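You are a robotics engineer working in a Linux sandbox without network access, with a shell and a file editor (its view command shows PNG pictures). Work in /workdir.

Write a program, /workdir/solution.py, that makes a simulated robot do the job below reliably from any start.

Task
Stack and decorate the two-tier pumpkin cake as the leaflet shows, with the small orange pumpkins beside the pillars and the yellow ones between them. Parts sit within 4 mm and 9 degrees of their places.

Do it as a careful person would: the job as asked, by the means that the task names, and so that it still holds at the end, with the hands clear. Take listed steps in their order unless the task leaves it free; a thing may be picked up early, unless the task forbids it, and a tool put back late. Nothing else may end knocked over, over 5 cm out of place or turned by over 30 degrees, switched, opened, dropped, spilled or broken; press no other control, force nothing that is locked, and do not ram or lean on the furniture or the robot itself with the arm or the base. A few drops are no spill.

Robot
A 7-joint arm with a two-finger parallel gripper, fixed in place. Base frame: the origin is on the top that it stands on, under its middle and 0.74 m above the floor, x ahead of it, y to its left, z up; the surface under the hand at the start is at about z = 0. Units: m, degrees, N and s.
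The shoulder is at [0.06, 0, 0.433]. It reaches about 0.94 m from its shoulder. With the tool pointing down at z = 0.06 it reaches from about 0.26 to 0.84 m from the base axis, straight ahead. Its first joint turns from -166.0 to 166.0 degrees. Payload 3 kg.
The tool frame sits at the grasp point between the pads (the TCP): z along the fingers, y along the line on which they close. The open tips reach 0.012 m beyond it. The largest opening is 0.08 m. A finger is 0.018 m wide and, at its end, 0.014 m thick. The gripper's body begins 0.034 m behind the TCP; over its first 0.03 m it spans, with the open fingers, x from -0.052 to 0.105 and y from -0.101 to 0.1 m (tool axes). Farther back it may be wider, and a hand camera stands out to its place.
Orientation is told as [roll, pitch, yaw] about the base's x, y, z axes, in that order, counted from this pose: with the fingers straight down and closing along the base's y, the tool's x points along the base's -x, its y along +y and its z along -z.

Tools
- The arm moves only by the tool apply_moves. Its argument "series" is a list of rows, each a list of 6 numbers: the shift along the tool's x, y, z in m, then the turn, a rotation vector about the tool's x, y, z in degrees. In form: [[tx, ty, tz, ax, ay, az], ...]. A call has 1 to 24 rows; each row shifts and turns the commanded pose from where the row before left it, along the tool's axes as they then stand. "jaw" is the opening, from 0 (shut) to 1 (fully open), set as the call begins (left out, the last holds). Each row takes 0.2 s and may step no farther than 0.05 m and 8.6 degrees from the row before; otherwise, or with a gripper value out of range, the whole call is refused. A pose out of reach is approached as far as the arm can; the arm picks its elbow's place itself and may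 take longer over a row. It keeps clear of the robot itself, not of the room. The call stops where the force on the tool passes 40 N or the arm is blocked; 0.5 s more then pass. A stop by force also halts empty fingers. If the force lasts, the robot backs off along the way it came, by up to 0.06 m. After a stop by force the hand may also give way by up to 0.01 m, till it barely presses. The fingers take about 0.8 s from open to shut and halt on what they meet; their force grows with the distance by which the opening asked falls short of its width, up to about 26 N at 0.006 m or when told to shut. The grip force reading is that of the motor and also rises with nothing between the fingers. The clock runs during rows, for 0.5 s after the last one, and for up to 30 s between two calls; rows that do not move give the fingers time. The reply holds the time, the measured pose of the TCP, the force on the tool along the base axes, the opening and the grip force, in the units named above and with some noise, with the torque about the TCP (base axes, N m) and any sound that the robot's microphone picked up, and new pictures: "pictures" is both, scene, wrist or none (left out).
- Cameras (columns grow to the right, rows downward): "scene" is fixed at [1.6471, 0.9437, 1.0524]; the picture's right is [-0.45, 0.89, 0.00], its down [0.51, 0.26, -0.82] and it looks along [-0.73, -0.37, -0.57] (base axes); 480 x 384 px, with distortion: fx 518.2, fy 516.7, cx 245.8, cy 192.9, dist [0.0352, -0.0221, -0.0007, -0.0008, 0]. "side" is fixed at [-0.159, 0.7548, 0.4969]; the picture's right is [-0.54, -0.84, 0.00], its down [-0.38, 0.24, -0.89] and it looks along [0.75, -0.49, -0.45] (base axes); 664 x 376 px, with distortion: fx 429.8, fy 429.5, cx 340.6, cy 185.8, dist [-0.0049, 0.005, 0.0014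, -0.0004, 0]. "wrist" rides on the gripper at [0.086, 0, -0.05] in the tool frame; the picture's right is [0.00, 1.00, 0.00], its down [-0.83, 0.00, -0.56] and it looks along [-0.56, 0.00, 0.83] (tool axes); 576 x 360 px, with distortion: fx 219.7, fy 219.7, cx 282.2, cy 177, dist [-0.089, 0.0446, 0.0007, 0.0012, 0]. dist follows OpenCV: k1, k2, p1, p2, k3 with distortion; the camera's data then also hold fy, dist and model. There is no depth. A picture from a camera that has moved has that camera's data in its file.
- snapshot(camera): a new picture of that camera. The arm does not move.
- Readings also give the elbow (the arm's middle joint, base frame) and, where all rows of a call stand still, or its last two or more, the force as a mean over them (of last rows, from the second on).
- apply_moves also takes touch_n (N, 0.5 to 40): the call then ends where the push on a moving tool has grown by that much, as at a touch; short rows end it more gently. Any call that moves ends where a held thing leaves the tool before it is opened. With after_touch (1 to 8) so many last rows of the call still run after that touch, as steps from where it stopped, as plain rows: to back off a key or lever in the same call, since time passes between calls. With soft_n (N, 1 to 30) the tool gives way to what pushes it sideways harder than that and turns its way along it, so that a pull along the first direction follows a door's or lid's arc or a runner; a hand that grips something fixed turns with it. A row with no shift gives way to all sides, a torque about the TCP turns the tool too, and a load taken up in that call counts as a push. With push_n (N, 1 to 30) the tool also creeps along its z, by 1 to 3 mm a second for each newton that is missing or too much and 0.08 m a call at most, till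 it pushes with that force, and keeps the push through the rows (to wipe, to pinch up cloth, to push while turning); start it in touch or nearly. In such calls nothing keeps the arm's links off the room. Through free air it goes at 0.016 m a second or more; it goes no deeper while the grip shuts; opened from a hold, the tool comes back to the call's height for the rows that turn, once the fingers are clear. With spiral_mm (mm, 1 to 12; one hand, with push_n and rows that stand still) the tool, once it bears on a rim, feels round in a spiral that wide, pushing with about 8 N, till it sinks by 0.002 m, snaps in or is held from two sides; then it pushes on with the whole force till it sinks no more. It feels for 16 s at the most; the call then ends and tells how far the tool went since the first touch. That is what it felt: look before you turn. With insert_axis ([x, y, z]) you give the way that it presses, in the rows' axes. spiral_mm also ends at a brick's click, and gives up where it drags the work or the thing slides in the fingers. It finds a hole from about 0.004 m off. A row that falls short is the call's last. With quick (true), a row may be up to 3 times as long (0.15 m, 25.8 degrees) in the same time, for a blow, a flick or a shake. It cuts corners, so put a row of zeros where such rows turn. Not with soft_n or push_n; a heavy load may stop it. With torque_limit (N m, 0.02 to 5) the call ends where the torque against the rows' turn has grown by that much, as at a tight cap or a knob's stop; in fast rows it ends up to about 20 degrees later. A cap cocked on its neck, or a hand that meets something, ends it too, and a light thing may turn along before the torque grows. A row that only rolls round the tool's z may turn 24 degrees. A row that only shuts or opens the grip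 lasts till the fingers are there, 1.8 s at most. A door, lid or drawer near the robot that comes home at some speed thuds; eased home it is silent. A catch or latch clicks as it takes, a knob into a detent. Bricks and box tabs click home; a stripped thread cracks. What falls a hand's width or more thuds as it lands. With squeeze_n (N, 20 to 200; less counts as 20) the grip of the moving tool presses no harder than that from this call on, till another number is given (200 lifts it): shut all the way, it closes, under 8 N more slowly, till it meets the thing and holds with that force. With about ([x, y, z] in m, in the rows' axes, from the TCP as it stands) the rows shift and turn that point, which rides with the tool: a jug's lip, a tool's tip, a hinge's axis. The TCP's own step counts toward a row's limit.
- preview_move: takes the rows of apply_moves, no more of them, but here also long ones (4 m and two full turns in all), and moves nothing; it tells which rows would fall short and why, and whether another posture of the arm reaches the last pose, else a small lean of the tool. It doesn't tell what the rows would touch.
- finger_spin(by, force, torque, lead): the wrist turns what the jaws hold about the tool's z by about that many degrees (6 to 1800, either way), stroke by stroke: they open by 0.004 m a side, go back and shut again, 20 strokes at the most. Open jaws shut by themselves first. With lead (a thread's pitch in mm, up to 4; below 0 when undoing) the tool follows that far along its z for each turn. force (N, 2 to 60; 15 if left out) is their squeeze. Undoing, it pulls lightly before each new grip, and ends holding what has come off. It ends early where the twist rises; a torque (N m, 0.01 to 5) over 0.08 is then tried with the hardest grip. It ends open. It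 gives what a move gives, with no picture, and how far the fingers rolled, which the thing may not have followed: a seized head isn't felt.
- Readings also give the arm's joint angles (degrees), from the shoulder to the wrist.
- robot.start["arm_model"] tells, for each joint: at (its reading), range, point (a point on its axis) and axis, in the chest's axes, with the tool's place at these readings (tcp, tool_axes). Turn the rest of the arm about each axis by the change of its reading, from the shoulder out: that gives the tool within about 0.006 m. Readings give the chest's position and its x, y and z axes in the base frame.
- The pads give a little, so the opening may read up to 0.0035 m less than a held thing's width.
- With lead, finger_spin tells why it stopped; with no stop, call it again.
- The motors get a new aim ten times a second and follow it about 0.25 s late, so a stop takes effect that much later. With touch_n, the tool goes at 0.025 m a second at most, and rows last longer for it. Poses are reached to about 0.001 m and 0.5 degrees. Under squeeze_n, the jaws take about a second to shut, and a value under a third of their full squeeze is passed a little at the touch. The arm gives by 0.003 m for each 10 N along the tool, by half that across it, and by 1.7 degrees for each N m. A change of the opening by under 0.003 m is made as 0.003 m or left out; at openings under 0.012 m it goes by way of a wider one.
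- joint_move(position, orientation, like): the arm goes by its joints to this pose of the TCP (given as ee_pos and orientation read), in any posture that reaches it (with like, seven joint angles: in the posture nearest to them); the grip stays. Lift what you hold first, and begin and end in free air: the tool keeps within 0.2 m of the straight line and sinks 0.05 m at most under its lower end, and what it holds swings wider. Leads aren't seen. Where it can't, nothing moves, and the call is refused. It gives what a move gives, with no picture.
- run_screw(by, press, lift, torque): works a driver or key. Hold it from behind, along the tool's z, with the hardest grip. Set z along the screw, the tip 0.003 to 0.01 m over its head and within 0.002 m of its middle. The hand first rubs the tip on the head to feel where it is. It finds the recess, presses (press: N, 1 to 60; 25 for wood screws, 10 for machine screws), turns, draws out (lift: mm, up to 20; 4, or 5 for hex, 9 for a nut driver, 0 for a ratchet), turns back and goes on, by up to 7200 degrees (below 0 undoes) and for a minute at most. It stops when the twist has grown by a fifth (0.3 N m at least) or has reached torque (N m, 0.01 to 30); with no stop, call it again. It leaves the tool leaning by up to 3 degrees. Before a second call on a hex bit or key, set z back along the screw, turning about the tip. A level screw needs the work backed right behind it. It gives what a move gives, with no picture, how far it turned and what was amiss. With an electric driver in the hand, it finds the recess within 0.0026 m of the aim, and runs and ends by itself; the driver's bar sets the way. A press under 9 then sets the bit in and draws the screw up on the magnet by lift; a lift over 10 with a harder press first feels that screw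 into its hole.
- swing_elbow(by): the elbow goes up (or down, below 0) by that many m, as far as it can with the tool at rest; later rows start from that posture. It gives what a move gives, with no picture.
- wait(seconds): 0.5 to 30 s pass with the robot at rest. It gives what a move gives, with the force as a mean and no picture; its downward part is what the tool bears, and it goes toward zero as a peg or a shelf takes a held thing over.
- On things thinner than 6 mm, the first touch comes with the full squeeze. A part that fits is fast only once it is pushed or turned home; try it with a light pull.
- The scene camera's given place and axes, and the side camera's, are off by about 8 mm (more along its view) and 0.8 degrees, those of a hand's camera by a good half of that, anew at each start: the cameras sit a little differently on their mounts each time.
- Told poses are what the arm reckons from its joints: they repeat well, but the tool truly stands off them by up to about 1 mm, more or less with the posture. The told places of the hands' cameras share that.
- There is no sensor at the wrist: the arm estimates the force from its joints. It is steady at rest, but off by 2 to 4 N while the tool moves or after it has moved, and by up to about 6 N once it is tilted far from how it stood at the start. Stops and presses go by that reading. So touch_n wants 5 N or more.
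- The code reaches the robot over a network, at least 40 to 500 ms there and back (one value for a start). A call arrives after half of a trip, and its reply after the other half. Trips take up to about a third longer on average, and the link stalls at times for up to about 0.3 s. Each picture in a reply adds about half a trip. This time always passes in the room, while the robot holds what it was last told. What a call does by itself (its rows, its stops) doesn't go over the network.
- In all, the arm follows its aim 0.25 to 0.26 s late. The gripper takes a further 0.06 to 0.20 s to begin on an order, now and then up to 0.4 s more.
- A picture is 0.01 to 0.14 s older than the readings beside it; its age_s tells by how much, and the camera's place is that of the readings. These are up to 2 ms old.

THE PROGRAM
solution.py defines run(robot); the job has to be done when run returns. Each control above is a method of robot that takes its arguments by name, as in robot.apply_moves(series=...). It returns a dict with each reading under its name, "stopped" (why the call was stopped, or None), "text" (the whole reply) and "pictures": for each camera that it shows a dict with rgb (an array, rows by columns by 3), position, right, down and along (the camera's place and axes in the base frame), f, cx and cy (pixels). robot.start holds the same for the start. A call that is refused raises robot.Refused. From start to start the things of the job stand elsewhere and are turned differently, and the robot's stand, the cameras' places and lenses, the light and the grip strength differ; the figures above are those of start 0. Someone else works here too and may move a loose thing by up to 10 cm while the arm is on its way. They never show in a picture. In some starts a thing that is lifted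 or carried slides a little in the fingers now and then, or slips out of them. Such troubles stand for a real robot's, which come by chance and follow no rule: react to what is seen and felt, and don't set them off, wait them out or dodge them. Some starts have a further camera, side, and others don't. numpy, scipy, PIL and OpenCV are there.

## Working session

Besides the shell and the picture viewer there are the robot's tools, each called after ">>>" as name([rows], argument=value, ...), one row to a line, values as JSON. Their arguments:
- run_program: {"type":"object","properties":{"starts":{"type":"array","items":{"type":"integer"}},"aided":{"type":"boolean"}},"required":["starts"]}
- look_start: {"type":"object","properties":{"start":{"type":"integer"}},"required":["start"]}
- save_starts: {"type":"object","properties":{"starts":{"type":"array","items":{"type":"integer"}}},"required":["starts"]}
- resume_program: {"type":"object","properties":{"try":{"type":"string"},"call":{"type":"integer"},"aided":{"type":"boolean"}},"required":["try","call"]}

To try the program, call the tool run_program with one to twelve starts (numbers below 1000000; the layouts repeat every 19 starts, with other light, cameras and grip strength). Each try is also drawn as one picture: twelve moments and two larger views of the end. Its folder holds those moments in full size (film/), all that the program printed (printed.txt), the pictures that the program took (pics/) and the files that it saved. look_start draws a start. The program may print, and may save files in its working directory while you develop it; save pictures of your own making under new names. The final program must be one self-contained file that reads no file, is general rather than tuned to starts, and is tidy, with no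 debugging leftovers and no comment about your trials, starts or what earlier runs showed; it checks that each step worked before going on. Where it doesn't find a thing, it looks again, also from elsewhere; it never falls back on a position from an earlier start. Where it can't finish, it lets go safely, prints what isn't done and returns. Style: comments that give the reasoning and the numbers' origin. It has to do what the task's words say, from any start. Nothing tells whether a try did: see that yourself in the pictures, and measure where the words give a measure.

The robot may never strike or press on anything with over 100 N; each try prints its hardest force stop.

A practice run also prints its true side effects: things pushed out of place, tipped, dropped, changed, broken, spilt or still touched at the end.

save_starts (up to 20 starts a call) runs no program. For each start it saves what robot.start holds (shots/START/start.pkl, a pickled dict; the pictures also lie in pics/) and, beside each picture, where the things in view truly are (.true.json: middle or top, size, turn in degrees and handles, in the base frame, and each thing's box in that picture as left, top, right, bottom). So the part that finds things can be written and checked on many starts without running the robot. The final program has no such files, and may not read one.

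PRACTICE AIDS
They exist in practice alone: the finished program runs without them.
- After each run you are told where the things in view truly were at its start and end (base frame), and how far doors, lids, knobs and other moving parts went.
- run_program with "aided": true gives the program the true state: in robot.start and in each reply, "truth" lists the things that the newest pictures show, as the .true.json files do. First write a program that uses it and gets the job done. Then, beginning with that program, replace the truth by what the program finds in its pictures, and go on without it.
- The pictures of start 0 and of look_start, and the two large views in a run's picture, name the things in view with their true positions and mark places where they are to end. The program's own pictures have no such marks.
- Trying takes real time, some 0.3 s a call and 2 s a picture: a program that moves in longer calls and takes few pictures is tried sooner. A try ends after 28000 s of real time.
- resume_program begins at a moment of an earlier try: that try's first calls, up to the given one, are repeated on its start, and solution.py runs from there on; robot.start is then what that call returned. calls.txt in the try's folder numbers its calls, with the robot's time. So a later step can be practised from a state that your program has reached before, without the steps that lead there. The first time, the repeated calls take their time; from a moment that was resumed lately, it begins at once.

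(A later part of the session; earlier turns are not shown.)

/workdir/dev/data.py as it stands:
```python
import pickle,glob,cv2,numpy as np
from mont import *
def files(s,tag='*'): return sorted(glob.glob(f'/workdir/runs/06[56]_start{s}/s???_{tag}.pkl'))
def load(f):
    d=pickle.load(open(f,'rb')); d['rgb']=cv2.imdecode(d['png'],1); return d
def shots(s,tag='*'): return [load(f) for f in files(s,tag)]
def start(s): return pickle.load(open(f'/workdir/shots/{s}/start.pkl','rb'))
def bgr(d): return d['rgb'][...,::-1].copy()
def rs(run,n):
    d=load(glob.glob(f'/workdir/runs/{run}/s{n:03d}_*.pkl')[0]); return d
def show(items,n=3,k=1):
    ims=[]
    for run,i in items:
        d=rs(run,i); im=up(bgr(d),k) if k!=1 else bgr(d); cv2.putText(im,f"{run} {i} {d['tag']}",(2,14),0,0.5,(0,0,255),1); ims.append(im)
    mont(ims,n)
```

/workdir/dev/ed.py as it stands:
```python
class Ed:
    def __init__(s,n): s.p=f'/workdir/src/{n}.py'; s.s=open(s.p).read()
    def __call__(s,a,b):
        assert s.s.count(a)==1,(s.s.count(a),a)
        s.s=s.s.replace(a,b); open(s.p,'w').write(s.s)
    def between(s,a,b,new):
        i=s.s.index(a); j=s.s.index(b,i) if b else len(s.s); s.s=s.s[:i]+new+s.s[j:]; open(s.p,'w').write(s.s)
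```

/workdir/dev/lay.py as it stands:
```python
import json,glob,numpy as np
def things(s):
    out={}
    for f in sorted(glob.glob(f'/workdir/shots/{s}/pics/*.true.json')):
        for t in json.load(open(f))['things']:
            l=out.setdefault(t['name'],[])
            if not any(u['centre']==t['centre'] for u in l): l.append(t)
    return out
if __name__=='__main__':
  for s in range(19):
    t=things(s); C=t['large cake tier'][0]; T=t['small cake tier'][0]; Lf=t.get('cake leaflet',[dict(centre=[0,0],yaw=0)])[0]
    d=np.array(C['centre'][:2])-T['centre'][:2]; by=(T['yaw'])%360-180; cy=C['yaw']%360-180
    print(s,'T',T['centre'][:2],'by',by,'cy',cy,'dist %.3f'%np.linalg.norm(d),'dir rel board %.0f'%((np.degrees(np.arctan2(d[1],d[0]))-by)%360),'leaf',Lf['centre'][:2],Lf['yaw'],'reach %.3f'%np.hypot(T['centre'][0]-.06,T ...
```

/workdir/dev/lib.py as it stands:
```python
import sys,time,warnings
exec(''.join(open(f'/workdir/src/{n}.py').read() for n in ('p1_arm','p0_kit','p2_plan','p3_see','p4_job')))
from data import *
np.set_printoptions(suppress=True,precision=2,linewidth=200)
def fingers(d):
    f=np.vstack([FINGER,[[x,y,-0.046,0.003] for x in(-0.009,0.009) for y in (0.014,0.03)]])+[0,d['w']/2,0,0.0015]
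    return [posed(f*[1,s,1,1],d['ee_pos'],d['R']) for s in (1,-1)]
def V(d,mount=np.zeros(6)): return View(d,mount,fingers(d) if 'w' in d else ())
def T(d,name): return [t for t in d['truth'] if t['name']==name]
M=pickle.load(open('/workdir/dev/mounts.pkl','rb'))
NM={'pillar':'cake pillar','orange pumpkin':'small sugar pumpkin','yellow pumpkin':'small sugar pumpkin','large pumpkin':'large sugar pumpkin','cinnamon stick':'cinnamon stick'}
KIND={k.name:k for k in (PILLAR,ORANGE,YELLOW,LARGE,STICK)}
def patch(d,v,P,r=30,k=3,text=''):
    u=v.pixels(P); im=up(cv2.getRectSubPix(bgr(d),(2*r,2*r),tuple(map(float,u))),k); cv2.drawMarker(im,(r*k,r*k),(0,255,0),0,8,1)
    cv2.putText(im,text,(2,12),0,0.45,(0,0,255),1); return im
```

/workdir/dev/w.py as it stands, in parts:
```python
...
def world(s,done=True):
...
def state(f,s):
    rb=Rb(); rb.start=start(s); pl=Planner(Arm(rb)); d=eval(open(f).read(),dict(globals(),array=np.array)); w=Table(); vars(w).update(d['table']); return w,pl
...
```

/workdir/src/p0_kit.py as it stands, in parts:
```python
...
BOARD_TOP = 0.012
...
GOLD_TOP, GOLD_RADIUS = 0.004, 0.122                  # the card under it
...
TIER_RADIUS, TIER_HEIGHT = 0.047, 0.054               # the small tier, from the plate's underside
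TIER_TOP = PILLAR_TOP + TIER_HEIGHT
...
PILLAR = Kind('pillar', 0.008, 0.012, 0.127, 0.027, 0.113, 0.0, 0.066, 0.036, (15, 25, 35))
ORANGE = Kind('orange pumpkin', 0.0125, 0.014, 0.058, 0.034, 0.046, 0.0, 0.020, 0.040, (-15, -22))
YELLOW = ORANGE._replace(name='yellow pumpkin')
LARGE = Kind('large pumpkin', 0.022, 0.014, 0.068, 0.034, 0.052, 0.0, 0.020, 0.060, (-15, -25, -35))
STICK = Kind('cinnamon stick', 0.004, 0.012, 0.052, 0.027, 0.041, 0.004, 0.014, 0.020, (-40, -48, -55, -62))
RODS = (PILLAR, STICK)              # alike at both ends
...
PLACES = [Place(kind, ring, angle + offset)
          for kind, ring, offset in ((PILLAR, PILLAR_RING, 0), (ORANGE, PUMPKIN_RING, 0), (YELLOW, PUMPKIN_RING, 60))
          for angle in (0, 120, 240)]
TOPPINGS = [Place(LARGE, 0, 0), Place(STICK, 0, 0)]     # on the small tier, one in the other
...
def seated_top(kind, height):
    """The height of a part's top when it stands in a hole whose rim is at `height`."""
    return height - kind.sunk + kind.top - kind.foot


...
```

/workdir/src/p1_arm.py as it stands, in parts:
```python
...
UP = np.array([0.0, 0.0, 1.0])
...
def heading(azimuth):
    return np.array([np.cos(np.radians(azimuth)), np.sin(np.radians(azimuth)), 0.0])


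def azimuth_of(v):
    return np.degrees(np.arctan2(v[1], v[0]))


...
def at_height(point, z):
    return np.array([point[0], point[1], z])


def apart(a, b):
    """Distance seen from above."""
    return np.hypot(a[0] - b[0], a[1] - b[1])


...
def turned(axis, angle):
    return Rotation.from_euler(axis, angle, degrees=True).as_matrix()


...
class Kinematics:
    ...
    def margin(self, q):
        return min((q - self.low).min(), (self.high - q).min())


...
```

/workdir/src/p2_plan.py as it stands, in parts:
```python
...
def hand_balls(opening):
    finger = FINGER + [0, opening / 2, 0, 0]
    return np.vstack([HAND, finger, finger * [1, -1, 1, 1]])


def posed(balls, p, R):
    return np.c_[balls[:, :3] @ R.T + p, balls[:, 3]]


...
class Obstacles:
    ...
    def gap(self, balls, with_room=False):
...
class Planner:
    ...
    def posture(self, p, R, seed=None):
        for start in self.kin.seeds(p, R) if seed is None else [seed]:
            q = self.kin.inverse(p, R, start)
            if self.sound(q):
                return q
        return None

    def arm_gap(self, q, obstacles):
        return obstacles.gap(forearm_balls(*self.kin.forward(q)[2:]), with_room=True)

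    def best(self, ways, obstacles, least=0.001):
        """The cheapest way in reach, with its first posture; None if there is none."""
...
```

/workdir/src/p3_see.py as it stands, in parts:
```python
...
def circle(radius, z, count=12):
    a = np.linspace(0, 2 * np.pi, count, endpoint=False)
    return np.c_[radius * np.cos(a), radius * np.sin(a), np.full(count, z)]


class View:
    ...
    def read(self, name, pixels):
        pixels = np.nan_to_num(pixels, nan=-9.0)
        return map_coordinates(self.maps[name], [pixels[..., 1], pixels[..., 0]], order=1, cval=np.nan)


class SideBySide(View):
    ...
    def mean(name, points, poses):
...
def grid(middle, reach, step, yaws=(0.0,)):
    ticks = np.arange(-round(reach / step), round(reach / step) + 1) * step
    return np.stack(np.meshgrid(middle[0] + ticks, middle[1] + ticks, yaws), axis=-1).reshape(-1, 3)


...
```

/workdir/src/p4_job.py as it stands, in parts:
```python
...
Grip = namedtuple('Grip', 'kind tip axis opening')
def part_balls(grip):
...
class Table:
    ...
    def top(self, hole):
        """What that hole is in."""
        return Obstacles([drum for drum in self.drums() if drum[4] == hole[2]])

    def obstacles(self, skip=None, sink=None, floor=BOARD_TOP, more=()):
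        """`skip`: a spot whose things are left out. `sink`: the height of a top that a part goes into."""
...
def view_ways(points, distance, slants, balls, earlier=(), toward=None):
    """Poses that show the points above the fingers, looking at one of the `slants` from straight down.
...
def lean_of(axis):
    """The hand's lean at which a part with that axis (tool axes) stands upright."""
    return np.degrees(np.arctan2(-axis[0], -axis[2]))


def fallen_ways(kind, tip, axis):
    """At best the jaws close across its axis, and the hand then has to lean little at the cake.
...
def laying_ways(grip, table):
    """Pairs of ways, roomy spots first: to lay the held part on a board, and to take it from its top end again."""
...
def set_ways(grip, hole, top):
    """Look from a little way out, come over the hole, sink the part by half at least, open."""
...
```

```bash
cd /workdir; cat src/p1_arm.py
```

```text
"""Stacks and decorates the two-tier pumpkin cake, in the leaflet's order.

Lengths are in m, angles in degrees, forces in N; places are in the base frame, table at z = 0.
Sizes of the kit and of the hand are fixed; every place is found anew in the pictures.
"""
import contextlib
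import itertools
from collections import namedtuple

import cv2
import numpy as np
from scipy.ndimage import gaussian_filter1d, map_coordinates
from scipy.optimize import least_squares
from scipy.spatial.transform import Rotation

UP = np.array([0.0, 0.0, 1.0])
FINGERS_DOWN = np.diag([-1.0, 1.0, -1.0])   # the tool's axes at orientation [0, 0, 0]
FULL_OPENING = 0.08


class Trouble(Exception):
    """A step did not work; the caller looks again and retries, or gives up."""


# ---------------------------------------------------------------------------------- geometry

def heading(azimuth):
    return np.array([np.cos(np.radians(azimuth)), np.sin(np.radians(azimuth)), 0.0])


def azimuth_of(v):
    return np.degrees(np.arctan2(v[1], v[0]))


def wrap(angle, period=360.0):
    return (angle + period / 2) % period - period / 2


def at_height(point, z):
    return np.array([point[0], point[1], z])


def apart(a, b):
    """Distance seen from above."""
    return np.hypot(a[0] - b[0], a[1] - b[1])


def unit(v):
    return v / np.linalg.norm(v, axis=-1, keepdims=True)


def turned(axis, angle):
    return Rotation.from_euler(axis, angle, degrees=True).as_matrix()


def leaning(yaw, lean):
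    """Tool axes with level jaws and the fingers tipped by `lean` from straight down toward `yaw`."""
    return turned('z', yaw) @ turned('y', -lean) @ FINGERS_DOWN


def sideways(azimuth, pitch):
    """Tool axes with one finger above the other, coming from `azimuth`, `pitch` below level."""
    out, s, c = heading(azimuth), np.sin(np.radians(pitch)), np.cos(np.radians(pitch))
    y, z = c * UP - s * out, -c * out - s * UP
    return np.stack([np.cross(y, z), y, z], axis=1)


# --------------------------------------------------------------------------------------- arm

class Kinematics:
    """The arm as robot.start describes it; used to pick postures and to check their paths."""

    def __init__(self, start):
        model, axes = start['arm_model'], np.array(start['chest axes']).T
        origin = np.array(start['chest position'])
        self.q0 = np.array(model['at'])
        self.low, self.high = np.array(model['range']).T
        self.points = np.array(model['point']) @ axes.T + origin
        self.axes = unit(np.array(model['axis']) @ axes.T)
        self.tcp = axes @ model['tcp'] + origin
        self.tool = Rotation.from_matrix(axes @ np.array(model['tool_axes']).T).as_matrix()

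    def forward(self, q):
        """The tool's place and axes, and each joint's point and axis."""
        turns = Rotation.from_rotvec(self.axes * np.radians(q - self.q0)[:, None]).as_matrix()
        R, shift = np.eye(3), np.zeros(3)
        points, axes = np.empty((7, 3)), np.empty((7, 3))
        for i in range(7):
            points[i], axes[i] = R @ self.points[i] + shift, R @ self.axes[i]
            R = R @ turns[i]
            shift = points[i] - R @ self.points[i]
        return R @ self.tcp + shift, R @ self.tool, points, axes

    def inverse(self, p, R, seed):
        """Damped least squares; the spare joint keeps the elbow up and the joints off their ends."""
        q = np.array(seed, float)
        for i in range(60):
            place, tool, points, axes = self.forward(q)
            error = np.r_[p - place, 0.3 * Rotation.from_matrix(R @ tool.T).as_rotvec()]
            if i > 14 and np.linalg.norm(error) < 2e-4:
                return q
            jacobian = np.vstack([np.cross(axes, place - points).T, 0.3 * axes.T])
            inverse = jacobian.T @ np.linalg.inv(jacobian @ jacobian.T + 1e-4 * np.eye(6))
            wish = 0.5 * (np.exp((self.low - q) / 8) - np.exp((q - self.high) / 8))
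            wish[2] -= 0.8 * np.radians(q[2])
            change = inverse @ error + (i < 14) * (wish - inverse @ (jacobian @ wish))
            change *= min(1.0, 0.3 / (np.abs(change).max() + 1e-9))
            q = np.clip(q + np.degrees(change), self.low + 1, self.high - 1)
        return None

    def seeds(self, p, R):
        """First guesses: the arm turned toward the point, the wrist straight or bent either way."""
        toward = azimuth_of(p - self.points[0])
        if abs(R[2, 1]) > 0.7:
            left = np.sign(wrap(azimuth_of(R[:, 2]) - toward))
            return [np.array([toward - 10 * left, 50, 0, 100, 90 * left, 60, -90 + 35 * left])]
        roll = (toward - azimuth_of(R[:, 1]) + 90 + 225) % 360 - 225
        return [np.array([toward, 20, 0, 125, 0, 45, roll])]

    def margin(self, q):
        return min((q - self.low).min(), (self.high - q).min())


class Arm:
    """The robot's calls, with poses in the base frame."""

    def __init__(self, robot):
        self.robot, self.reply = robot, robot.start
        self.aim = self.p, self.R       # the commanded pose, from which the rows count
        self.trim = np.zeros(3)         # what has to be added to an aim for the tool to get there

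    p = property(lambda self: np.array(self.reply['ee_pos']))
    R = property(lambda self: turned('xyz', self.reply['orientation']) @ FINGERS_DOWN)
    q = property(lambda self: np.array(self.reply['joint angles']))
    force = property(lambda self: np.array(self.reply['contact_force']))
    width = property(lambda self: self.reply['grip_width'])
    squeeze = property(lambda self: self.reply['grip_force'])

    def _rows(self, p, R, step, turn):
        p0, R0 = self.aim
        spin = Rotation.from_matrix(R0.T @ R).as_rotvec()
        count = max(1, int(np.ceil(max(np.linalg.norm(p - p0) / step,
                                       np.degrees(np.linalg.norm(spin)) / turn))))
        frames = [R0 @ Rotation.from_rotvec(spin * i / count).as_matrix() for i in range(count)]
        return [np.r_[frame.T @ (p - p0) / count, np.degrees(spin) / count].tolist() for frame in frames]

    def move(self, p, R, step=0.02, turn=6.0, rest=0, **options):
        """Goes straight to the pose, `step` per 0.2 s; returns why it was stopped, or None."""
        rows = self._rows(p + self.trim, R, step, turn) + [[0.0] * 6] * rest
        for first in range(0, len(rows), 24):
            self.reply = self.robot.apply_moves(series=rows[first:first + 24], **options)
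            if self.reply['stopped']:
                self.aim, self.trim = (self.p, self.R), np.zeros(3)
                return self.reply['stopped']
        self.aim = p + self.trim, R
        return None

    def align(self, p, R, point=np.zeros(3)):
        """Goes to the pose and takes out what `point` (tool axes) is still off by, if over 0.4 mm."""
        stopped = self.move(p, R, step=0.006)
        for _ in range(2):
            error = p + R @ point - (self.p + self.R @ point)
            if stopped or np.linalg.norm(error) < 0.0004:
                break
            self.trim = self.trim + np.clip(error, -0.005, 0.005)
            stopped = self.move(p, R)
        return stopped

    def swing(self, p, R, q):
        """Goes by the joints to the pose, in the posture nearest to q."""
        angles = Rotation.from_matrix(R @ FINGERS_DOWN).as_euler('xyz', degrees=True)
        self.reply = self.robot.joint_move(position=p.tolist(), orientation=angles.tolist(), like=q.tolist())
        self.aim = (self.p, self.R) if self.reply['stopped'] else (p, R)
        self.trim = np.zeros(3)
        return self.reply['stopped']

    def stay(self, rows=1, **options):
        self.reply = self.robot.apply_moves(series=[[0.0] * 6] * rows, **options)
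        if self.reply['stopped']:
            self.aim, self.trim = (self.p, self.R), np.zeros(3)

    def jaws(self, opening, **options):
        self.stay(3, jaw=float(np.clip(opening / FULL_OPENING, 0, 1)), **options)

    def order_rounded_down(self, opening):
        """The order near `opening` that the jaws, coming from fully open, overshoot the most.

        They stop on a grid of whole mm whose zero wanders from grip to grip; halving finds the
        order that is only just rounded down. The jaws must be in free air, and end open.
        """
        def reached(order):
            self.jaws(order)
            width = self.width
            self.jaws(FULL_OPENING)
            return width

        low, high, width = opening, opening + 0.001, reached(opening)
        for _ in range(4):
            middle = (low + high) / 2
            low, high = (low, middle) if reached(middle) > width + 0.0005 else (middle, high)
        return low - 0.00003

    def wait(self, seconds):
        self.reply = self.robot.wait(seconds=seconds)

    def picture(self):
        """A still row first: a picture is up to 0.14 s older than the pose that comes with it."""
        self.stay(pictures='wrist')
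        return self.reply['pictures']['wrist']
```

```bash
cd /workdir/dev; cat > t20.py <<'EOF'
from w import *
import time
w,pl=state('../runs/186_start9/state170_add_part.txt',9)
d=eval(open('../runs/186_start9/state170_add_part.txt').read(),dict(globals(),array=np.array))
print(d['lost_at'], w.cake, w.leaflet, [p.mean(axis=0) for p in w.patches])
ob=w.obstacles()
for spot in [d['lost_at'],w.cake.middle]+[p.mean(axis=0) for p in w.patches]:
    pts=at_height(spot,0)+circle(0.18,0)
    ways=list(view_ways(pts,0.36,(5,15,28),hand_balls(0.0)))
    t=time.time(); b=pl.best(ways,ob,0.012)
    print(spot, b and (b.cost,b.poses[0][0],np.round(b.q)), time.time()-t)
    if b is None:
        n=[0,0,0]
        for way in ways:
            p,R=way.poses[0]
            if ob.gap(posed(way.balls[0],p,R))<0.012: n[0]+=1; continue
            q=pl.posture(p,R)
            if q is None: n[1]+=1; continue
            n[2]+=1; print(np.round(q), pl.arm_gap(q,ob))
        print(n)
EOF
python3 t20.py | head -30
```

```text
[0.33 0.07 0.11] Disc(middle=array([ 0.47, -0.18,  0.  ]), yaw=np.float64(224.81132037245354)) Pose(middle=array([ 0.33, -0.29,  0.  ]), yaw=np.float64(-128.1217763422424)) [array([ 0.68, -0.35,  0.  ]), array([0.3 , 0.03, 0.  ])]
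[0.33 0.07 0.11] None 1.5776448249816895
[0, 216, 0]
[ 0.47 -0.18  0.  ] (np.float64(0.28227753609369755), array([ 0.51, -0.18,  0.28]), array([-20.,  10.,  -0., 126.,  -7.,  61., -16.])) 0.219681978225708
[ 0.68 -0.35  0.  ] (np.float64(0.2930970375720743), array([ 0.67, -0.38,  0.28]), array([-36.,  40.,  -0.,  82.,  20.,  62.,  73.])) 0.2777099609375
[0.3  0.03 0.  ] None 1.5309326648712158
[0, 216, 0]
```

```bash
cd /workdir; ls runs/186_start9/film | head -20; ls runs/186_start9 | head -8
```

```text
00_0s.png
01_25s.png
02_59s.png
03_83s.png
04_109s.png
05_136s.png
06_179s.png
07_223s.png
08_276s.png
09_349s.png
10_456s.png
11_540s.png
all.txt
calls.txt
film
film.png
log.txt
pics
printed.txt
s000_overview.pkl
```

View /workdir/runs/186_start9/film/05_136s.png

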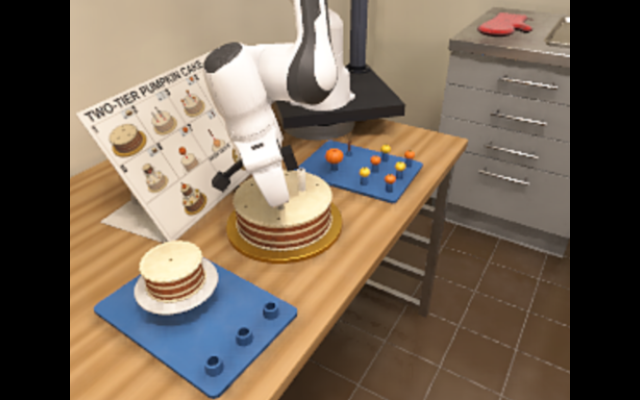

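View /workdir/runs/186_start3/film.png

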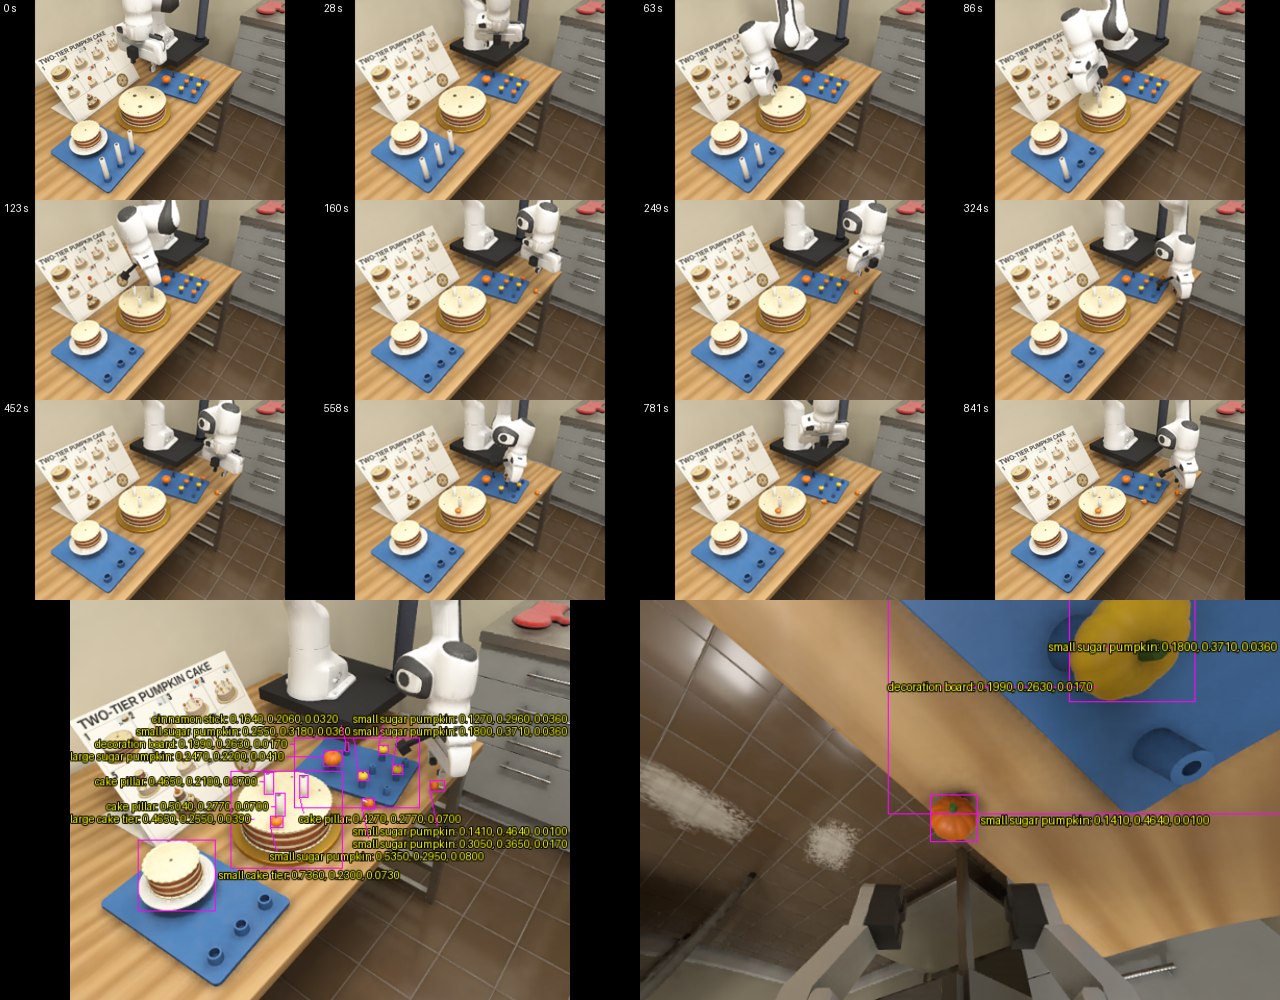

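```bash
cd /workdir/dev; cat > t21.py <<'EOF'
from w import *
import time
f='../runs/186_start3/state127_add_part.txt'
w,pl=state(f,3)
d=eval(open(f).read(),dict(globals(),array=np.array))
g=d['origin'].note; np.set_printoptions(precision=3,suppress=True)
print(g, lean_of(g.axis), d['origin'].poses[2])
things=w.obstacles(floor=0.0)
n=0; t=time.time()
for laying,again in laying_ways(g,w):
    n+=1
    if n<=18*2:
        def rep(way):
            gs=[things.gap(posed(b,p,R)) for (p,R),b in zip(way.poses,way.balls)]
            return np.round(np.array(gs)*1e3), [pl.posture(p,R) is not None for p,R in way.poses]
        if n%3==0: print(laying.poses[2][0], rep(laying), rep(again))
print(n,time.time()-t)
EOF
python3 t21.py | cut -c1-220
```

```text
Grip(kind=Kind(name='orange pumpkin', radius=0.0125, foot=0.014, top=0.058, holder=0.034, grip=0.046, short=0.0, sunk=0.02, opening=0.04, leans=(-15, -22)), tip=array([-0.03 , -0.   ,  0.013]), axis=array([ 0.949, -0.   
       [-0.796, -0.6  , -0.084],
       [ 0.105,  0.   , -0.995]]))
[0.205 0.162 0.031] (array([ 28.,  -4., -16., -14.,  25.]), [False, False, True, False, False]) (array([ -1., -26.]), [False, False])
[0.205 0.162 0.031] (array([ 17., -10., -19., -25.,  24.]), [False, False, True, False, False]) (array([  5., -26.]), [False, False])
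[0.205 0.162 0.031] (array([21., -1., -8., -2., 22.]), [False, False, False, False, False]) (array([ 17., -13.]), [True, True])
[0.205 0.162 0.031] (array([ 21., -10., -14., -13.,  23.]), [False, False, False, False, False]) (array([ 21., -15.]), [True, True])
[0.205 0.162 0.031] (array([ 20., -10., -19., -25.,  25.]), [False, False, False, False, False]) (array([  5., -26.]), [True, True])
[0.205 0.162 0.031] (array([ 18.,  -0., -16., -15.,  26.]), [False, False, False, False, False]) (array([ -7., -26.]), [True, False])
[0.665 0.322 0.031] (array([ 19., -16., -34., -30.,  19.]), [True, True, True, True, True]) (array([ -1., -34.]), [True, True])
[0.665 0.322 0.031] (array([29., -5., -9., -9., 29.]), [True, True, True, True, True]) (array([  2., -16.]), [True, True])
[0.665 0.322 0.031] (array([30., -4., -4., -4., 30.]), [True, True, True, True, True]) (array([  4., -14.]), [True, True])
[0.665 0.322 0.031] (array([ 19., -16., -34., -31.,  19.]), [True, True, True, True, True]) (array([ -1., -31.]), [True, True])
[0.665 0.322 0.031] (array([18.,  9.,  4.,  6., 21.]), [True, True, True, True, True]) (array([27., -1.]), [True, True])
[0.665 0.322 0.031] (array([19., 10.,  5., 12., 22.]), [True, True, True, True, True]) (array([26.,  1.]), [True, True])
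846 0.7105412483215332
```

```bash
cd /workdir/dev; cat t19.py; cat lib.py | head -30; cat lay.py | head -20
```

```text
from w import *
import sys
rng=np.random.default_rng(int(sys.argv[1])); 
def boards(s):
    t=things(s); out=[]
    for n,half in (('decoration board',(0.105,0.135)),('tier board',(0.1,0.15))):
        if n in t: b=t[n][0]; out.append((at_height(b['centre'],0),b['yaw'],np.array(b['size'][:2])/2))
    return out
n=0
while n<14:
    s=int(rng.integers(19)); w,pl=world(s); B=boards(s)
    if len(B)<2: continue
    kind=(ORANGE,ORANGE,PILLAR)[n%3]; w.filled=set(); w.waiting+=w.holders; w.holders=[]
    done=3+2+3*int(rng.integers(2)) if kind is ORANGE else 2
    for place in PLACES[:done+1]:
        k=ORANGE if place.kind is YELLOW else place.kind; c=[e for e in w.waiting if e[0] is k]; e=c[rng.integers(len(c))]
        w.waiting=[x for x in w.waiting if x is not e]; w.holders.append(e)
        if len(w.filled)<done: w.filled.add(place)
    def on(p): return np.any([(np.abs((p-m)@turned('z',y))[...,:2]<h).all(axis=-1) for m,y,h in B],axis=0)
    w.patches=[g[on(g)] for g in [grid(m,0.2,0.02) for m,_,_ in B]]; w.patches=[p[np.linalg.norm(p-m,axis=1)<0.2] for p,(m,_,_) in zip(w.patches,B)]
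    mid=e[1]+rng.uniform(0.02,0.1)*heading(rng.uniform(0,360)); g=BOARD_TOP*on(mid); mid[2]=g+kind.radius
    tilt=rng.choice([66,90,136]) if kind is ORANGE else 90; axis=turned('yz',[tilt,rng.uniform(0,360)])@UP; tip=mid-axis*(0.032 if kind is ORANGE else 0.0575)
    if w.obstacles(floor=-1).gap(part_balls(Grip(kind,tip,axis,0)))<0: continue
    near=grid(mid,0.1,0.005); flat=[(x,y,0.004,0,BOARD_TOP) for x,y,_ in near[on(near)]][::3]*(not g)
    n+=1; t0=time.time(); way=pl.best(fallen_ways(kind,tip,axis),w.obstacles(floor=g,more=flat)); out=[s,kind.name,tilt,'board' if g else 'table']
    if way:
        hole=w.hole(PLACES[done]); sw=pl.best(set_ways(way.note,hole,w.top(hole)),w.obstacles(sink=hole[2]))
        out+=['lean %.0f skew %.0f tip %.0f'%(lean_of(way.note.axis),np.degrees(np.arcsin(way.note.axis[1])),1e3*np.linalg.norm(way.note.tip)),'SET' if sw else 'noset']
        if not sw:
            lw=pl.best(laying_ways(way.note,w),w.obstacles()); out+=[lw and lw.poses[2][0]]
    else: out+=['NOWAY']
    print(*out,'%.0fs'%(time.time()-t0),flush=True)
import sys,time,warnings
exec(''.join(open(f'/workdir/src/{n}.py').read() for n in ('p1_arm','p0_kit','p2_plan','p3_see','p4_job')))
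from data import *
np.set_printoptions(suppress=True,precision=2,linewidth=200)
def fingers(d):
    f=np.vstack([FINGER,[[x,y,-0.046,0.003] for x in(-0.009,0.009) for y in (0.014,0.03)]])+[0,d['w']/2,0,0.0015]
    return [posed(f*[1,s,1,1],d['ee_pos'],d['R']) for s in (1,-1)]
def V(d,mount=np.zeros(6)): return View(d,mount,fingers(d) if 'w' in d else ())
def T(d,name): return [t for t in d['truth'] if t['name']==name]
M=pickle.load(open('/workdir/dev/mounts.pkl','rb'))
NM={'pillar':'cake pillar','orange pumpkin':'small sugar pumpkin','yellow pumpkin':'small sugar pumpkin','large pumpkin':'large sugar pumpkin','cinnamon stick':'cinnamon stick'}
KIND={k.name:k for k in (PILLAR,ORANGE,YELLOW,LARGE,STICK)}
def patch(d,v,P,r=30,k=3,text=''):
    u=v.pixels(P); im=up(cv2.getRectSubPix(bgr(d),(2*r,2*r),tuple(map(float,u))),k); cv2.drawMarker(im,(r*k,r*k),(0,255,0),0,8,1)
    cv2.putText(im,text,(2,12),0,0.45,(0,0,255),1); return im
import json,glob,numpy as np
def things(s):
    out={}
    for f in sorted(glob.glob(f'/workdir/shots/{s}/pics/*.true.json')):
        for t in json.load(open(f))['things']:
            l=out.setdefault(t['name'],[])
            if not any(u['centre']==t['centre'] for u in l): l.append(t)
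    return out
if __name__=='__main__':
  for s in range(19):
    t=things(s); C=t['large cake tier'][0]; T=t['small cake tier'][0]; Lf=t.get('cake leaflet',[dict(centre=[0,0],yaw=0)])[0]
    d=np.array(C['centre'][:2])-T['centre'][:2]; by=(T['yaw'])%360-180; cy=C['yaw']%360-180
    print(s,'T',T['centre'][:2],'by',by,'cy',cy,'dist %.3f'%np.linalg.norm(d),'dir rel board %.0f'%((np.degrees(np.arctan2(d[1],d[0]))-by)%360),'leaf',Lf['centre'][:2],Lf['yaw'],'reach %.3f'%np.hypot(T['centre'][0]-.06,T['centre'][1]),'side' if glob.glob(f'/workdir/shots/{s}/pics/*side.png') else '')
```

```bash
cd /workdir; grep -h "DROP\|find_fallen .*err\|check_holder True\|TROUBLE in pick_up\|TROUBLE in find" runs/18[1-6]_*/log.txt | sed 's/array(//g; s/np.float64//g; s/  */ /g' | cut -d' ' -f4- | cut -c1-75 | awk '!/TROUBLE/ || !s[$0]++' | uniq | head -70
```

```text
DROP pillar [565.1 300.7 222. ]
find_fallen pillar ([625.6, 311.3, 19.5]), 'err', [ 0.4, -0.3, -0.5]), 'til
find_fallen pillar ([624.9, 309.4, 19.4]), 'err', [ 1.1, -0.4, -0.4]), 'til
find_fallen pillar ([625.9, 307.9, 19.7]), 'err', [ 1.1, 0.1, -0.7]), 'tilt
find_fallen pillar ([624.1, 305.9, 19.6]), 'err', [ 0.9, 0.1, -0.6]), 'tilt
TROUBLE in pick_up the arm was stopped (stopped in row 9: the force on the 
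DROP pillar [673. 319.2 228.1]
find_fallen pillar ([624.3, 306. , 19.7]), 'err', [ 0.7, -0. , -0.7]), 'til
find_fallen pillar ([624.2, 306.1, 19.6]), 'err', [ 0.8, -0.1, -0.6]), 'til
find_fallen pillar ([624.4, 305.9, 19.7]), 'err', [ 0.6, 0.1, -0.7]), 'tilt
find_fallen pillar ([624.2, 306.1, 19.7]), 'err', [ 0.8, -0.1, -0.7]), 'til
DROP pillar [ 606.2 -226.1 222.3]
find_fallen pillar ([ 663.5, -173.5, 6.9]), 'err', [-0.5, 0.5, 0.1]), 'tilt
DROP pillar [ 648.7 -266. 220.7]
TROUBLE in find_fallen there is no free way to look from pic 20
TROUBLE in find_fallen there is no free way to look from pic 39
TROUBLE in find_fallen there is no free way to look from pic 55
TROUBLE in find_fallen there is no free way to look from pic 71
TROUBLE in find_fallen there is no free way to look from pic 87
TROUBLE in find_fallen there is no free way to look from pic 103
TROUBLE in find_fallen there is no free way to look from pic 119
TROUBLE in find_fallen there is no free way to look from pic 133
DROP orange pumpkin [429.8 44.1 150.1]
find_fallen orange pumpkin ([531.3, 25.2, 12.1]), 'err', [-0.3, 0.8, 0.9]),
DROP orange pumpkin [368.6 64.1 147.8]
find_fallen orange pumpkin ([367.1, 44.1, 29.5]), 'err', [ 0.9, -1.1, -4.5]
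TROUBLE in pick_up there is no free way to the fallen orange pumpkin pic 14
TROUBLE in find_fallen there is no free way to look from pic 164
DROP pillar [616.1 329.6 236.6]
find_fallen pillar ([676.5, 349.4, 19.6]), 'err', [-0.5, -0.4, -0.6]), 'til
find_fallen pillar ([742.5, 331. , 19.4]), 'err', [-0.5, -0. , -0.4]), 'til
find_fallen pillar ([708.3, 153.8, 23.4]), 'err', [-0.3, -0.8, -4.4]), 'til
DROP pillar [591.2 313.9 234.1]
find_fallen pillar ([626.4, 338.8, 16.9]), 'err', [-0.4, -0.8, 0.1]), 'tilt
find_fallen pillar ([674.3, 356. , 19.6]), 'err', [-0.3, 0. , -0.6]), 'tilt
DROP pillar [705.4 330. 225.9]
find_fallen pillar ([742.6, 355.3, 19.8]), 'err', [-0.6, -0.3, -0.8]), 'til
TROUBLE in pick_up there is no free way to the fallen pillar pic 43
find_fallen pillar ([742.5, 355.2, 19.7]), 'err', [-0.5, -0.2, -0.7]), 'til
TROUBLE in pick_up there is no free way to the fallen pillar pic 58
find_fallen pillar ([742.6, 355.2, 19.5]), 'err', [-0.6, -0.2, -0.5]), 'til
TROUBLE in pick_up there is no free way to the fallen pillar pic 73
find_fallen pillar ([742.6, 355.4, 19.8]), 'err', [-0.6, -0.4, -0.8]), 'til
TROUBLE in pick_up there is no free way to the fallen pillar pic 87
DROP orange pumpkin [298.4 329.7 146.7]
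find_fallen orange pumpkin ([339.4, 383.5, 17.3]), 'err', [-0.4, -0.5, -0.3
TROUBLE in pick_up there is no free way to the fallen orange pumpkin pic 92
DROP orange pumpkin [282.8 299.2 136.9]
find_fallen orange pumpkin ([339.6, 383.4, 17.5]), 'err', [-0.6, -0.4, -0.5
TROUBLE in pick_up there is no free way to the fallen orange pumpkin pic 11
find_fallen orange pumpkin ([339.6, 383.4, 17.7]), 'err', [-0.6, -0.4, -0.7
TROUBLE in pick_up there is no free way to the fallen orange pumpkin pic 13
find_fallen orange pumpkin ([339.5, 383.4, 17.3]), 'err', [-0.5, -0.4, -0.3
TROUBLE in pick_up there is no free way to the fallen orange pumpkin pic 15
DROP pillar [643.4 330. 230.1]
find_fallen pillar ([697.2, 328.9, 19.4]), 'err', [-0.2, 1.1, -0.4]), 'tilt
find_fallen pillar ([767.4, 359.8, 19.8]), 'err', [-0.4, 0.2, -0.8]), 'tilt
DROP pillar [663.5 330. 220.7]
find_fallen pillar ([668. , 334.2, 19.6]), 'err', [-0. , 0.8, -0.6]), 'tilt
DROP pillar [564.1 293.4 229.3]
find_fallen pillar ([600.2, 344.9, 14.3]), 'err', [-0.2, 1.1, -0.3]), 'tilt
TROUBLE in pick_up the fingers did not get down beside the pillar pic 31
find_fallen pillar ([601. , 344.9, 14.4]), 'err', [ 0. , 1.1, -0.4]), 'tilt
TROUBLE in pick_up the fingers did not get down beside the pillar pic 46
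find_fallen pillar ([601.2, 345.1, 14.2]), 'err', [-0.2, 0.9, -0.2]), 'tilt
TROUBLE in pick_up the fingers did not get down beside the pillar pic 60
find_fallen pillar ([601.4, 345. , 14.5]), 'err', [-0.4, 1. , -0.5]), 'tilt
TROUBLE in pick_up the fingers did not get down beside the pillar pic 74
find_fallen pillar ([602. , 345.2, 14.2]), 'err', [-1. , 0.8, -0.2]), 'tilt
TROUBLE in pick_up the fingers did not get down beside the pillar pic 88
```

```bash
cd /workdir/dev; python3 - <<'EOF'
from ed import Ed
e=Ed('p2_plan')
e('''        """The room behind the robot is unseen, so the elbow stays over the base or ahead of it."""
        return q is not None and self.kin.margin(q) > 4 and q[1] > -10 and abs(q[2]) < 35''',
'''        """The room behind the robot is unseen, so the elbow stays over the base or ahead of it."""
        return q is not None and self.kin.margin(q) > 4 and q[1] > -25 and abs(q[2]) < 35''')
EOF
cat > t19.py <<'EOF'
from w import *
import sys
rng=np.random.default_rng(int(sys.argv[1])); KS=[dict(o=ORANGE,p=PILLAR,l=LARGE,s=STICK)[c] for c in sys.argv[2]]; N=int(sys.argv[3])
def boards(s):
    t=things(s); out=[]
    for n in ('decoration board','tier board'):
        if n in t: b=t[n][0]; out.append((at_height(b['centre'],0),b['yaw'],np.array(b['size'][:2])/2))
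    return out
exec(open('chain.py').read())
n=0; tally={}
while n<N:
    s=int(rng.integers(19)); w,pl=world(s); B=boards(s)
    if len(B)<2: continue
    kind=KS[n%len(KS)]; w.filled=set(); w.waiting+=w.holders; w.holders=[]; ALL=PLACES+TOPPINGS
    done={ORANGE:3+int(rng.integers(6)),PILLAR:int(rng.integers(3)),LARGE:9,STICK:10}[kind]
    for place in ALL[:done+1]:
        k=ORANGE if place.kind is YELLOW else place.kind; c=[e for e in w.waiting if e[0] is k]; e=c[rng.integers(len(c))]
        w.waiting=[x for x in w.waiting if x is not e]; w.holders.append(e)
        if len(w.filled)<done: w.filled.add(place)
    if done>8: w.tier=None; w.stacked=[(TIER_RADIUS,TIER_TOP)]+[(LARGE.radius,seated_top(LARGE,TIER_TOP))]*(done>9)
    def on(p): return np.any([(np.abs((p-m)@turned('z',y))[...,:2]<h).all(axis=-1) for m,y,h in B],axis=0)
    w.patches=[g[on(g)] for g in [grid(m,0.2,0.02) for m,_,_ in B]]; w.patches=[p[np.linalg.norm(p-m,axis=1)<0.2] for p,(m,_,_) in zip(w.patches,B)]
    mid=e[1]+rng.uniform(0.02,0.12 if kind is ORANGE else 0.08)*heading(rng.uniform(0,360)); g=BOARD_TOP*on(mid)
    tilt=90 if kind in RODS else rng.choice([66,66,136]); axis=turned('yz',[tilt,rng.uniform(0,360)])@UP
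    mid[2]=g+kind.radius; tip=mid-axis*((kind.top-kind.foot)/2 if kind in RODS else (kind.holder+kind.top)/2-kind.foot)
    if w.obstacles(floor=-1).gap(part_balls(Grip(kind,tip,axis,0)))<0 or apart(mid,w.cake.middle)<GOLD_RADIUS+0.01: continue
    n+=1; t0=time.time(); out=[s,kind.name[:3],done,tilt,'board' if g else 'table',np.round(mid[:2],2)]
    res=chain(w,pl,kind,tip,axis,on,ALL[done],out); tally[res]=tally.get(res,0)+1
    if res!='SET' or len(sys.argv)>4: print(*out,res,'%.0fs'%(time.time()-t0),flush=True)
print(tally)
EOF
cat > chain.py <<'EOF'
def chain(w,pl,kind,tip,axis,on,place,out):
    for rnd in range(3):
        mid=tip+(kind.grip-kind.foot)*axis
        near=grid(at_height(mid,0),0.05,0.008); flat=[(x,y,0.005,0,BOARD_TOP) for x,y,_ in near[on(near)]]+[(*w.cake.middle[:2],GOLD_RADIUS,0,GOLD_TOP)]
        way=pl.best(fallen_ways(kind,tip,axis),w.obstacles(floor=0.0,more=flat))
        if not way: return 'NOWAY%d'%rnd
        g=way.note; out+=['lean %.0f skew %.0f'%(lean_of(g.axis),np.degrees(np.arcsin(g.axis[1])))]
        hole=w.hole(place)
        if pl.best(set_ways(g,hole,w.top(hole)),w.obstacles(sink=hole[2])): return 'SET'
        things=w.obstacles(floor=0.0)
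        lay=next(filter(None,(pl.best([l],things,least) for least in (0.008,0.004,0.001) for l,a in laying_ways(g,w) if pl.best([a],things,least))),None)
        if not lay: return 'NOLAY'
        p,R=lay.poses[2]; a=R@g.axis; mid=p+R@(g.tip+(kind.grip-kind.foot)*g.axis); mid[2]=BOARD_TOP+kind.radius
        axis=turned('yz',[90 if kind in RODS else 66,azimuth_of(a)])@UP; tip=mid-(kind.grip-kind.foot)*axis; out+=['laid',np.round(mid[:2],2)]
    return 'LOOP'
EOF
(timeout 560 python3 t19.py 1 o 24 > o1 2>&1 &  timeout 560 python3 t19.py 2 pls 24 > o2 2>&1; wait); cat o1 o2 | cut -c1-170
```

```text
13 ora 4 66 board [0.14 0.38] lean -46 skew 40 laid [0.66 0.35] lean 42 skew 0 laid [0.66 0.33] lean 36 skew 0 laid [0.66 0.33] LOOP 52s
15 ora 5 136 board [0.14 0.33] lean -128 skew 29 NOLAY 27s
15 ora 5 136 board [0.22 0.39] lean -124 skew -0 NOLAY 26s
3 ora 7 66 table [0.07 0.26] NOWAY0 4s
13 ora 4 136 table [0.32 0.38] lean -128 skew -20 NOLAY 20s
15 ora 7 136 board [0.16 0.37] lean -140 skew 20 laid [0.16 0.36] NOWAY1 50s
13 ora 7 136 board [0.14 0.35] lean -136 skew 0 laid [0.22 0.39] NOWAY1 49s
3 ora 5 136 board [0.14 0.37] lean -118 skew -0 NOLAY 24s
15 pil 2 90 board [0.74 0.3 ] NOWAY0 8s
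13 cin 10 90 board [0.09 0.18] NOWAY0 3s
15 pil 1 90 board [0.79 0.34] NOWAY0 3s
3 cin 10 90 board [0.22 0.25] lean -90 skew 0 laid [0.79 0.15] lean -90 skew -0 laid [0.79 0.15] lean -90 skew -0 laid [0.79 0.15] LOOP 31s
13 pil 1 90 board [0.76 0.37] NOWAY0 6s
13 cin 10 90 board [0.16 0.17] NOWAY0 6s
13 cin 10 90 board [0.1  0.17] NOWAY0 4s
13 pil 1 90 table [0.73 0.45] NOWAY0 3s
3 cin 10 90 board [0.14 0.17] NOWAY0 3s
15 pil 1 90 table [0.83 0.39] NOWAY0 2s
15 cin 10 90 board [0.17 0.24] NOWAY0 8s
15 cin 10 90 board [0.11 0.21] NOWAY0 3s
15 pil 2 90 board [0.82 0.3 ] NOWAY0 8s
13 cin 10 90 board [0.1  0.31] NOWAY0 6s
{'NOWAY0': 13, 'SET': 10, 'LOOP': 1}
```

```bash
cd /workdir/dev; cat > t22.py <<'EOF'
from w import *
import sys
kind=dict(o=ORANGE,p=PILLAR,l=LARGE,s=STICK)[sys.argv[1]]
cases=dict(o=[(3,3),(3,4),(9,5),(12,6),(3,7),(9,8)],p=[(3,0),(9,1),(12,2),(3,2)],l=[(3,9),(9,9),(12,9)],s=[(3,10),(9,10),(12,10)])[sys.argv[1]]
W=[]
for s,done in cases:
    w,pl=world(s); w.filled=set(PLACES[:done]); 
    if done>8: w.tier=None; w.stacked=[(TIER_RADIUS,TIER_TOP)]+[(LARGE.radius,seated_top(LARGE,TIER_TOP))]*(done>9)
    W.append((w,pl,(PLACES+TOPPINGS)[done]))
leans=list(range(-90,61,15)); print(kind.name,'skew',*['%3d'%l for l in leans])
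for skew in eval(sys.argv[2]):
    row=[]
    for lean in leans:
        ax=np.array([-np.sin(np.radians(lean))*np.cos(np.radians(skew)),np.sin(np.radians(skew)),-np.cos(np.radians(lean))*np.cos(np.radians(skew))])
        g=Grip(kind,np.array([0,0,0.003])-(kind.grip-kind.foot)*ax,ax,kind.opening); n=0
        for w,pl,place in W:
            hole=w.hole(place); n+=pl.best(set_ways(g,hole,w.top(hole)),w.obstacles(sink=hole[2])) is not None
        row.append(n)
    print(' '*len(kind.name),'%4d'%skew,*['%3d'%r for r in row],'of',len(W),flush=True)
EOF
(timeout 560 python3 t22.py o "(0,10,20,30,40)" > o1 2>&1 & (for k in p l s; do timeout 180 python3 t22.py $k "(0,)" ; done; timeout 100 python3 t22.py l "(15,30,45)")> o2 2>&1; wait); cat o1 o2
```

```text
orange pumpkin skew -90 -75 -60 -45 -30 -15   0  15  30  45  60
                  0   2   3   6   6   6   6   6   6   5   5   5 of 6
                 10   2   4   6   6   6   6   6   6   5   5   5 of 6
                 20   0   0   0   0   0   0   3   0   0   0   0 of 6
                 30   0   0   0   0   0   0   0   0   0   0   0 of 6
                 40   0   0   0   0   0   0   0   0   0   0   0 of 6
pillar skew -90 -75 -60 -45 -30 -15   0  15  30  45  60
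          0   4   4   4   4   4   4   4   4   4   4   3 of 4
large pumpkin skew -90 -75 -60 -45 -30 -15   0  15  30  45  60
                 0   0   0   3   3   3   3   3   3   3   3   3 of 3
cinnamon stick skew -90 -75 -60 -45 -30 -15   0  15  30  45  60
                  0   0   3   3   3   3   3   3   3   3   3   3 of 3
large pumpkin skew -90 -75 -60 -45 -30 -15   0  15  30  45  60
                15   0   0   3   3   3   3   3   3   3   3   3 of 3
                30   0   0   0   0   0   0   0   0   0   0   0 of 3
                45   0   0   0   0   0   0   0   0   0   0   0 of 3
```

```bash
cd /workdir/dev; python3 - <<'EOF'
from ed import Ed
e=Ed('p2_plan')
e('''        return min(gaps)

''','''        return min(gaps)

    def gap_along(self, way, least=-1.0):
        """The least gap at the way's poses; it is not followed further once under `least`."""
        gap = np.inf
        for (p, R), balls in zip(way.poses, way.balls):
            gap = min(gap, self.gap(posed(balls, p, R)))
            if gap < least:
                break
        return gap

''')
e.between('''            gap = self.AMPLE
''','''        best = None
''','''            gap = min(self.AMPLE, obstacles.gap_along(way, least))
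            if gap >= least:
                ranked.append(way._replace(cost=way.cost + 2 * (1 - gap / self.AMPLE) ** 2))
''')
EOF
cat ed.py; sed -n '/def best/,/for way in sorted/p' ../src/p2_plan.py
```

```text
class Ed:
    def __init__(s,n): s.p=f'/workdir/src/{n}.py'; s.s=open(s.p).read()
    def __call__(s,a,b):
        assert s.s.count(a)==1,(s.s.count(a),a)
        s.s=s.s.replace(a,b); open(s.p,'w').write(s.s)
    def between(s,a,b,new):
        i=s.s.index(a); j=s.s.index(b,i) if b else len(s.s); s.s=s.s[:i]+new+s.s[j:]; open(s.p,'w').write(s.s)
    def best(self, ways, obstacles, least=0.001):
        """The cheapest way in reach, with its first posture; None if there is none."""
        ranked = []
        for way in ways:
            gap = min(self.AMPLE, obstacles.gap_along(way, least))
            if gap >= least:
                ranked.append(way._replace(cost=way.cost + 2 * (1 - gap / self.AMPLE) ** 2))
        best = None
        for way in sorted(ranked, key=lambda w: w.cost):
```

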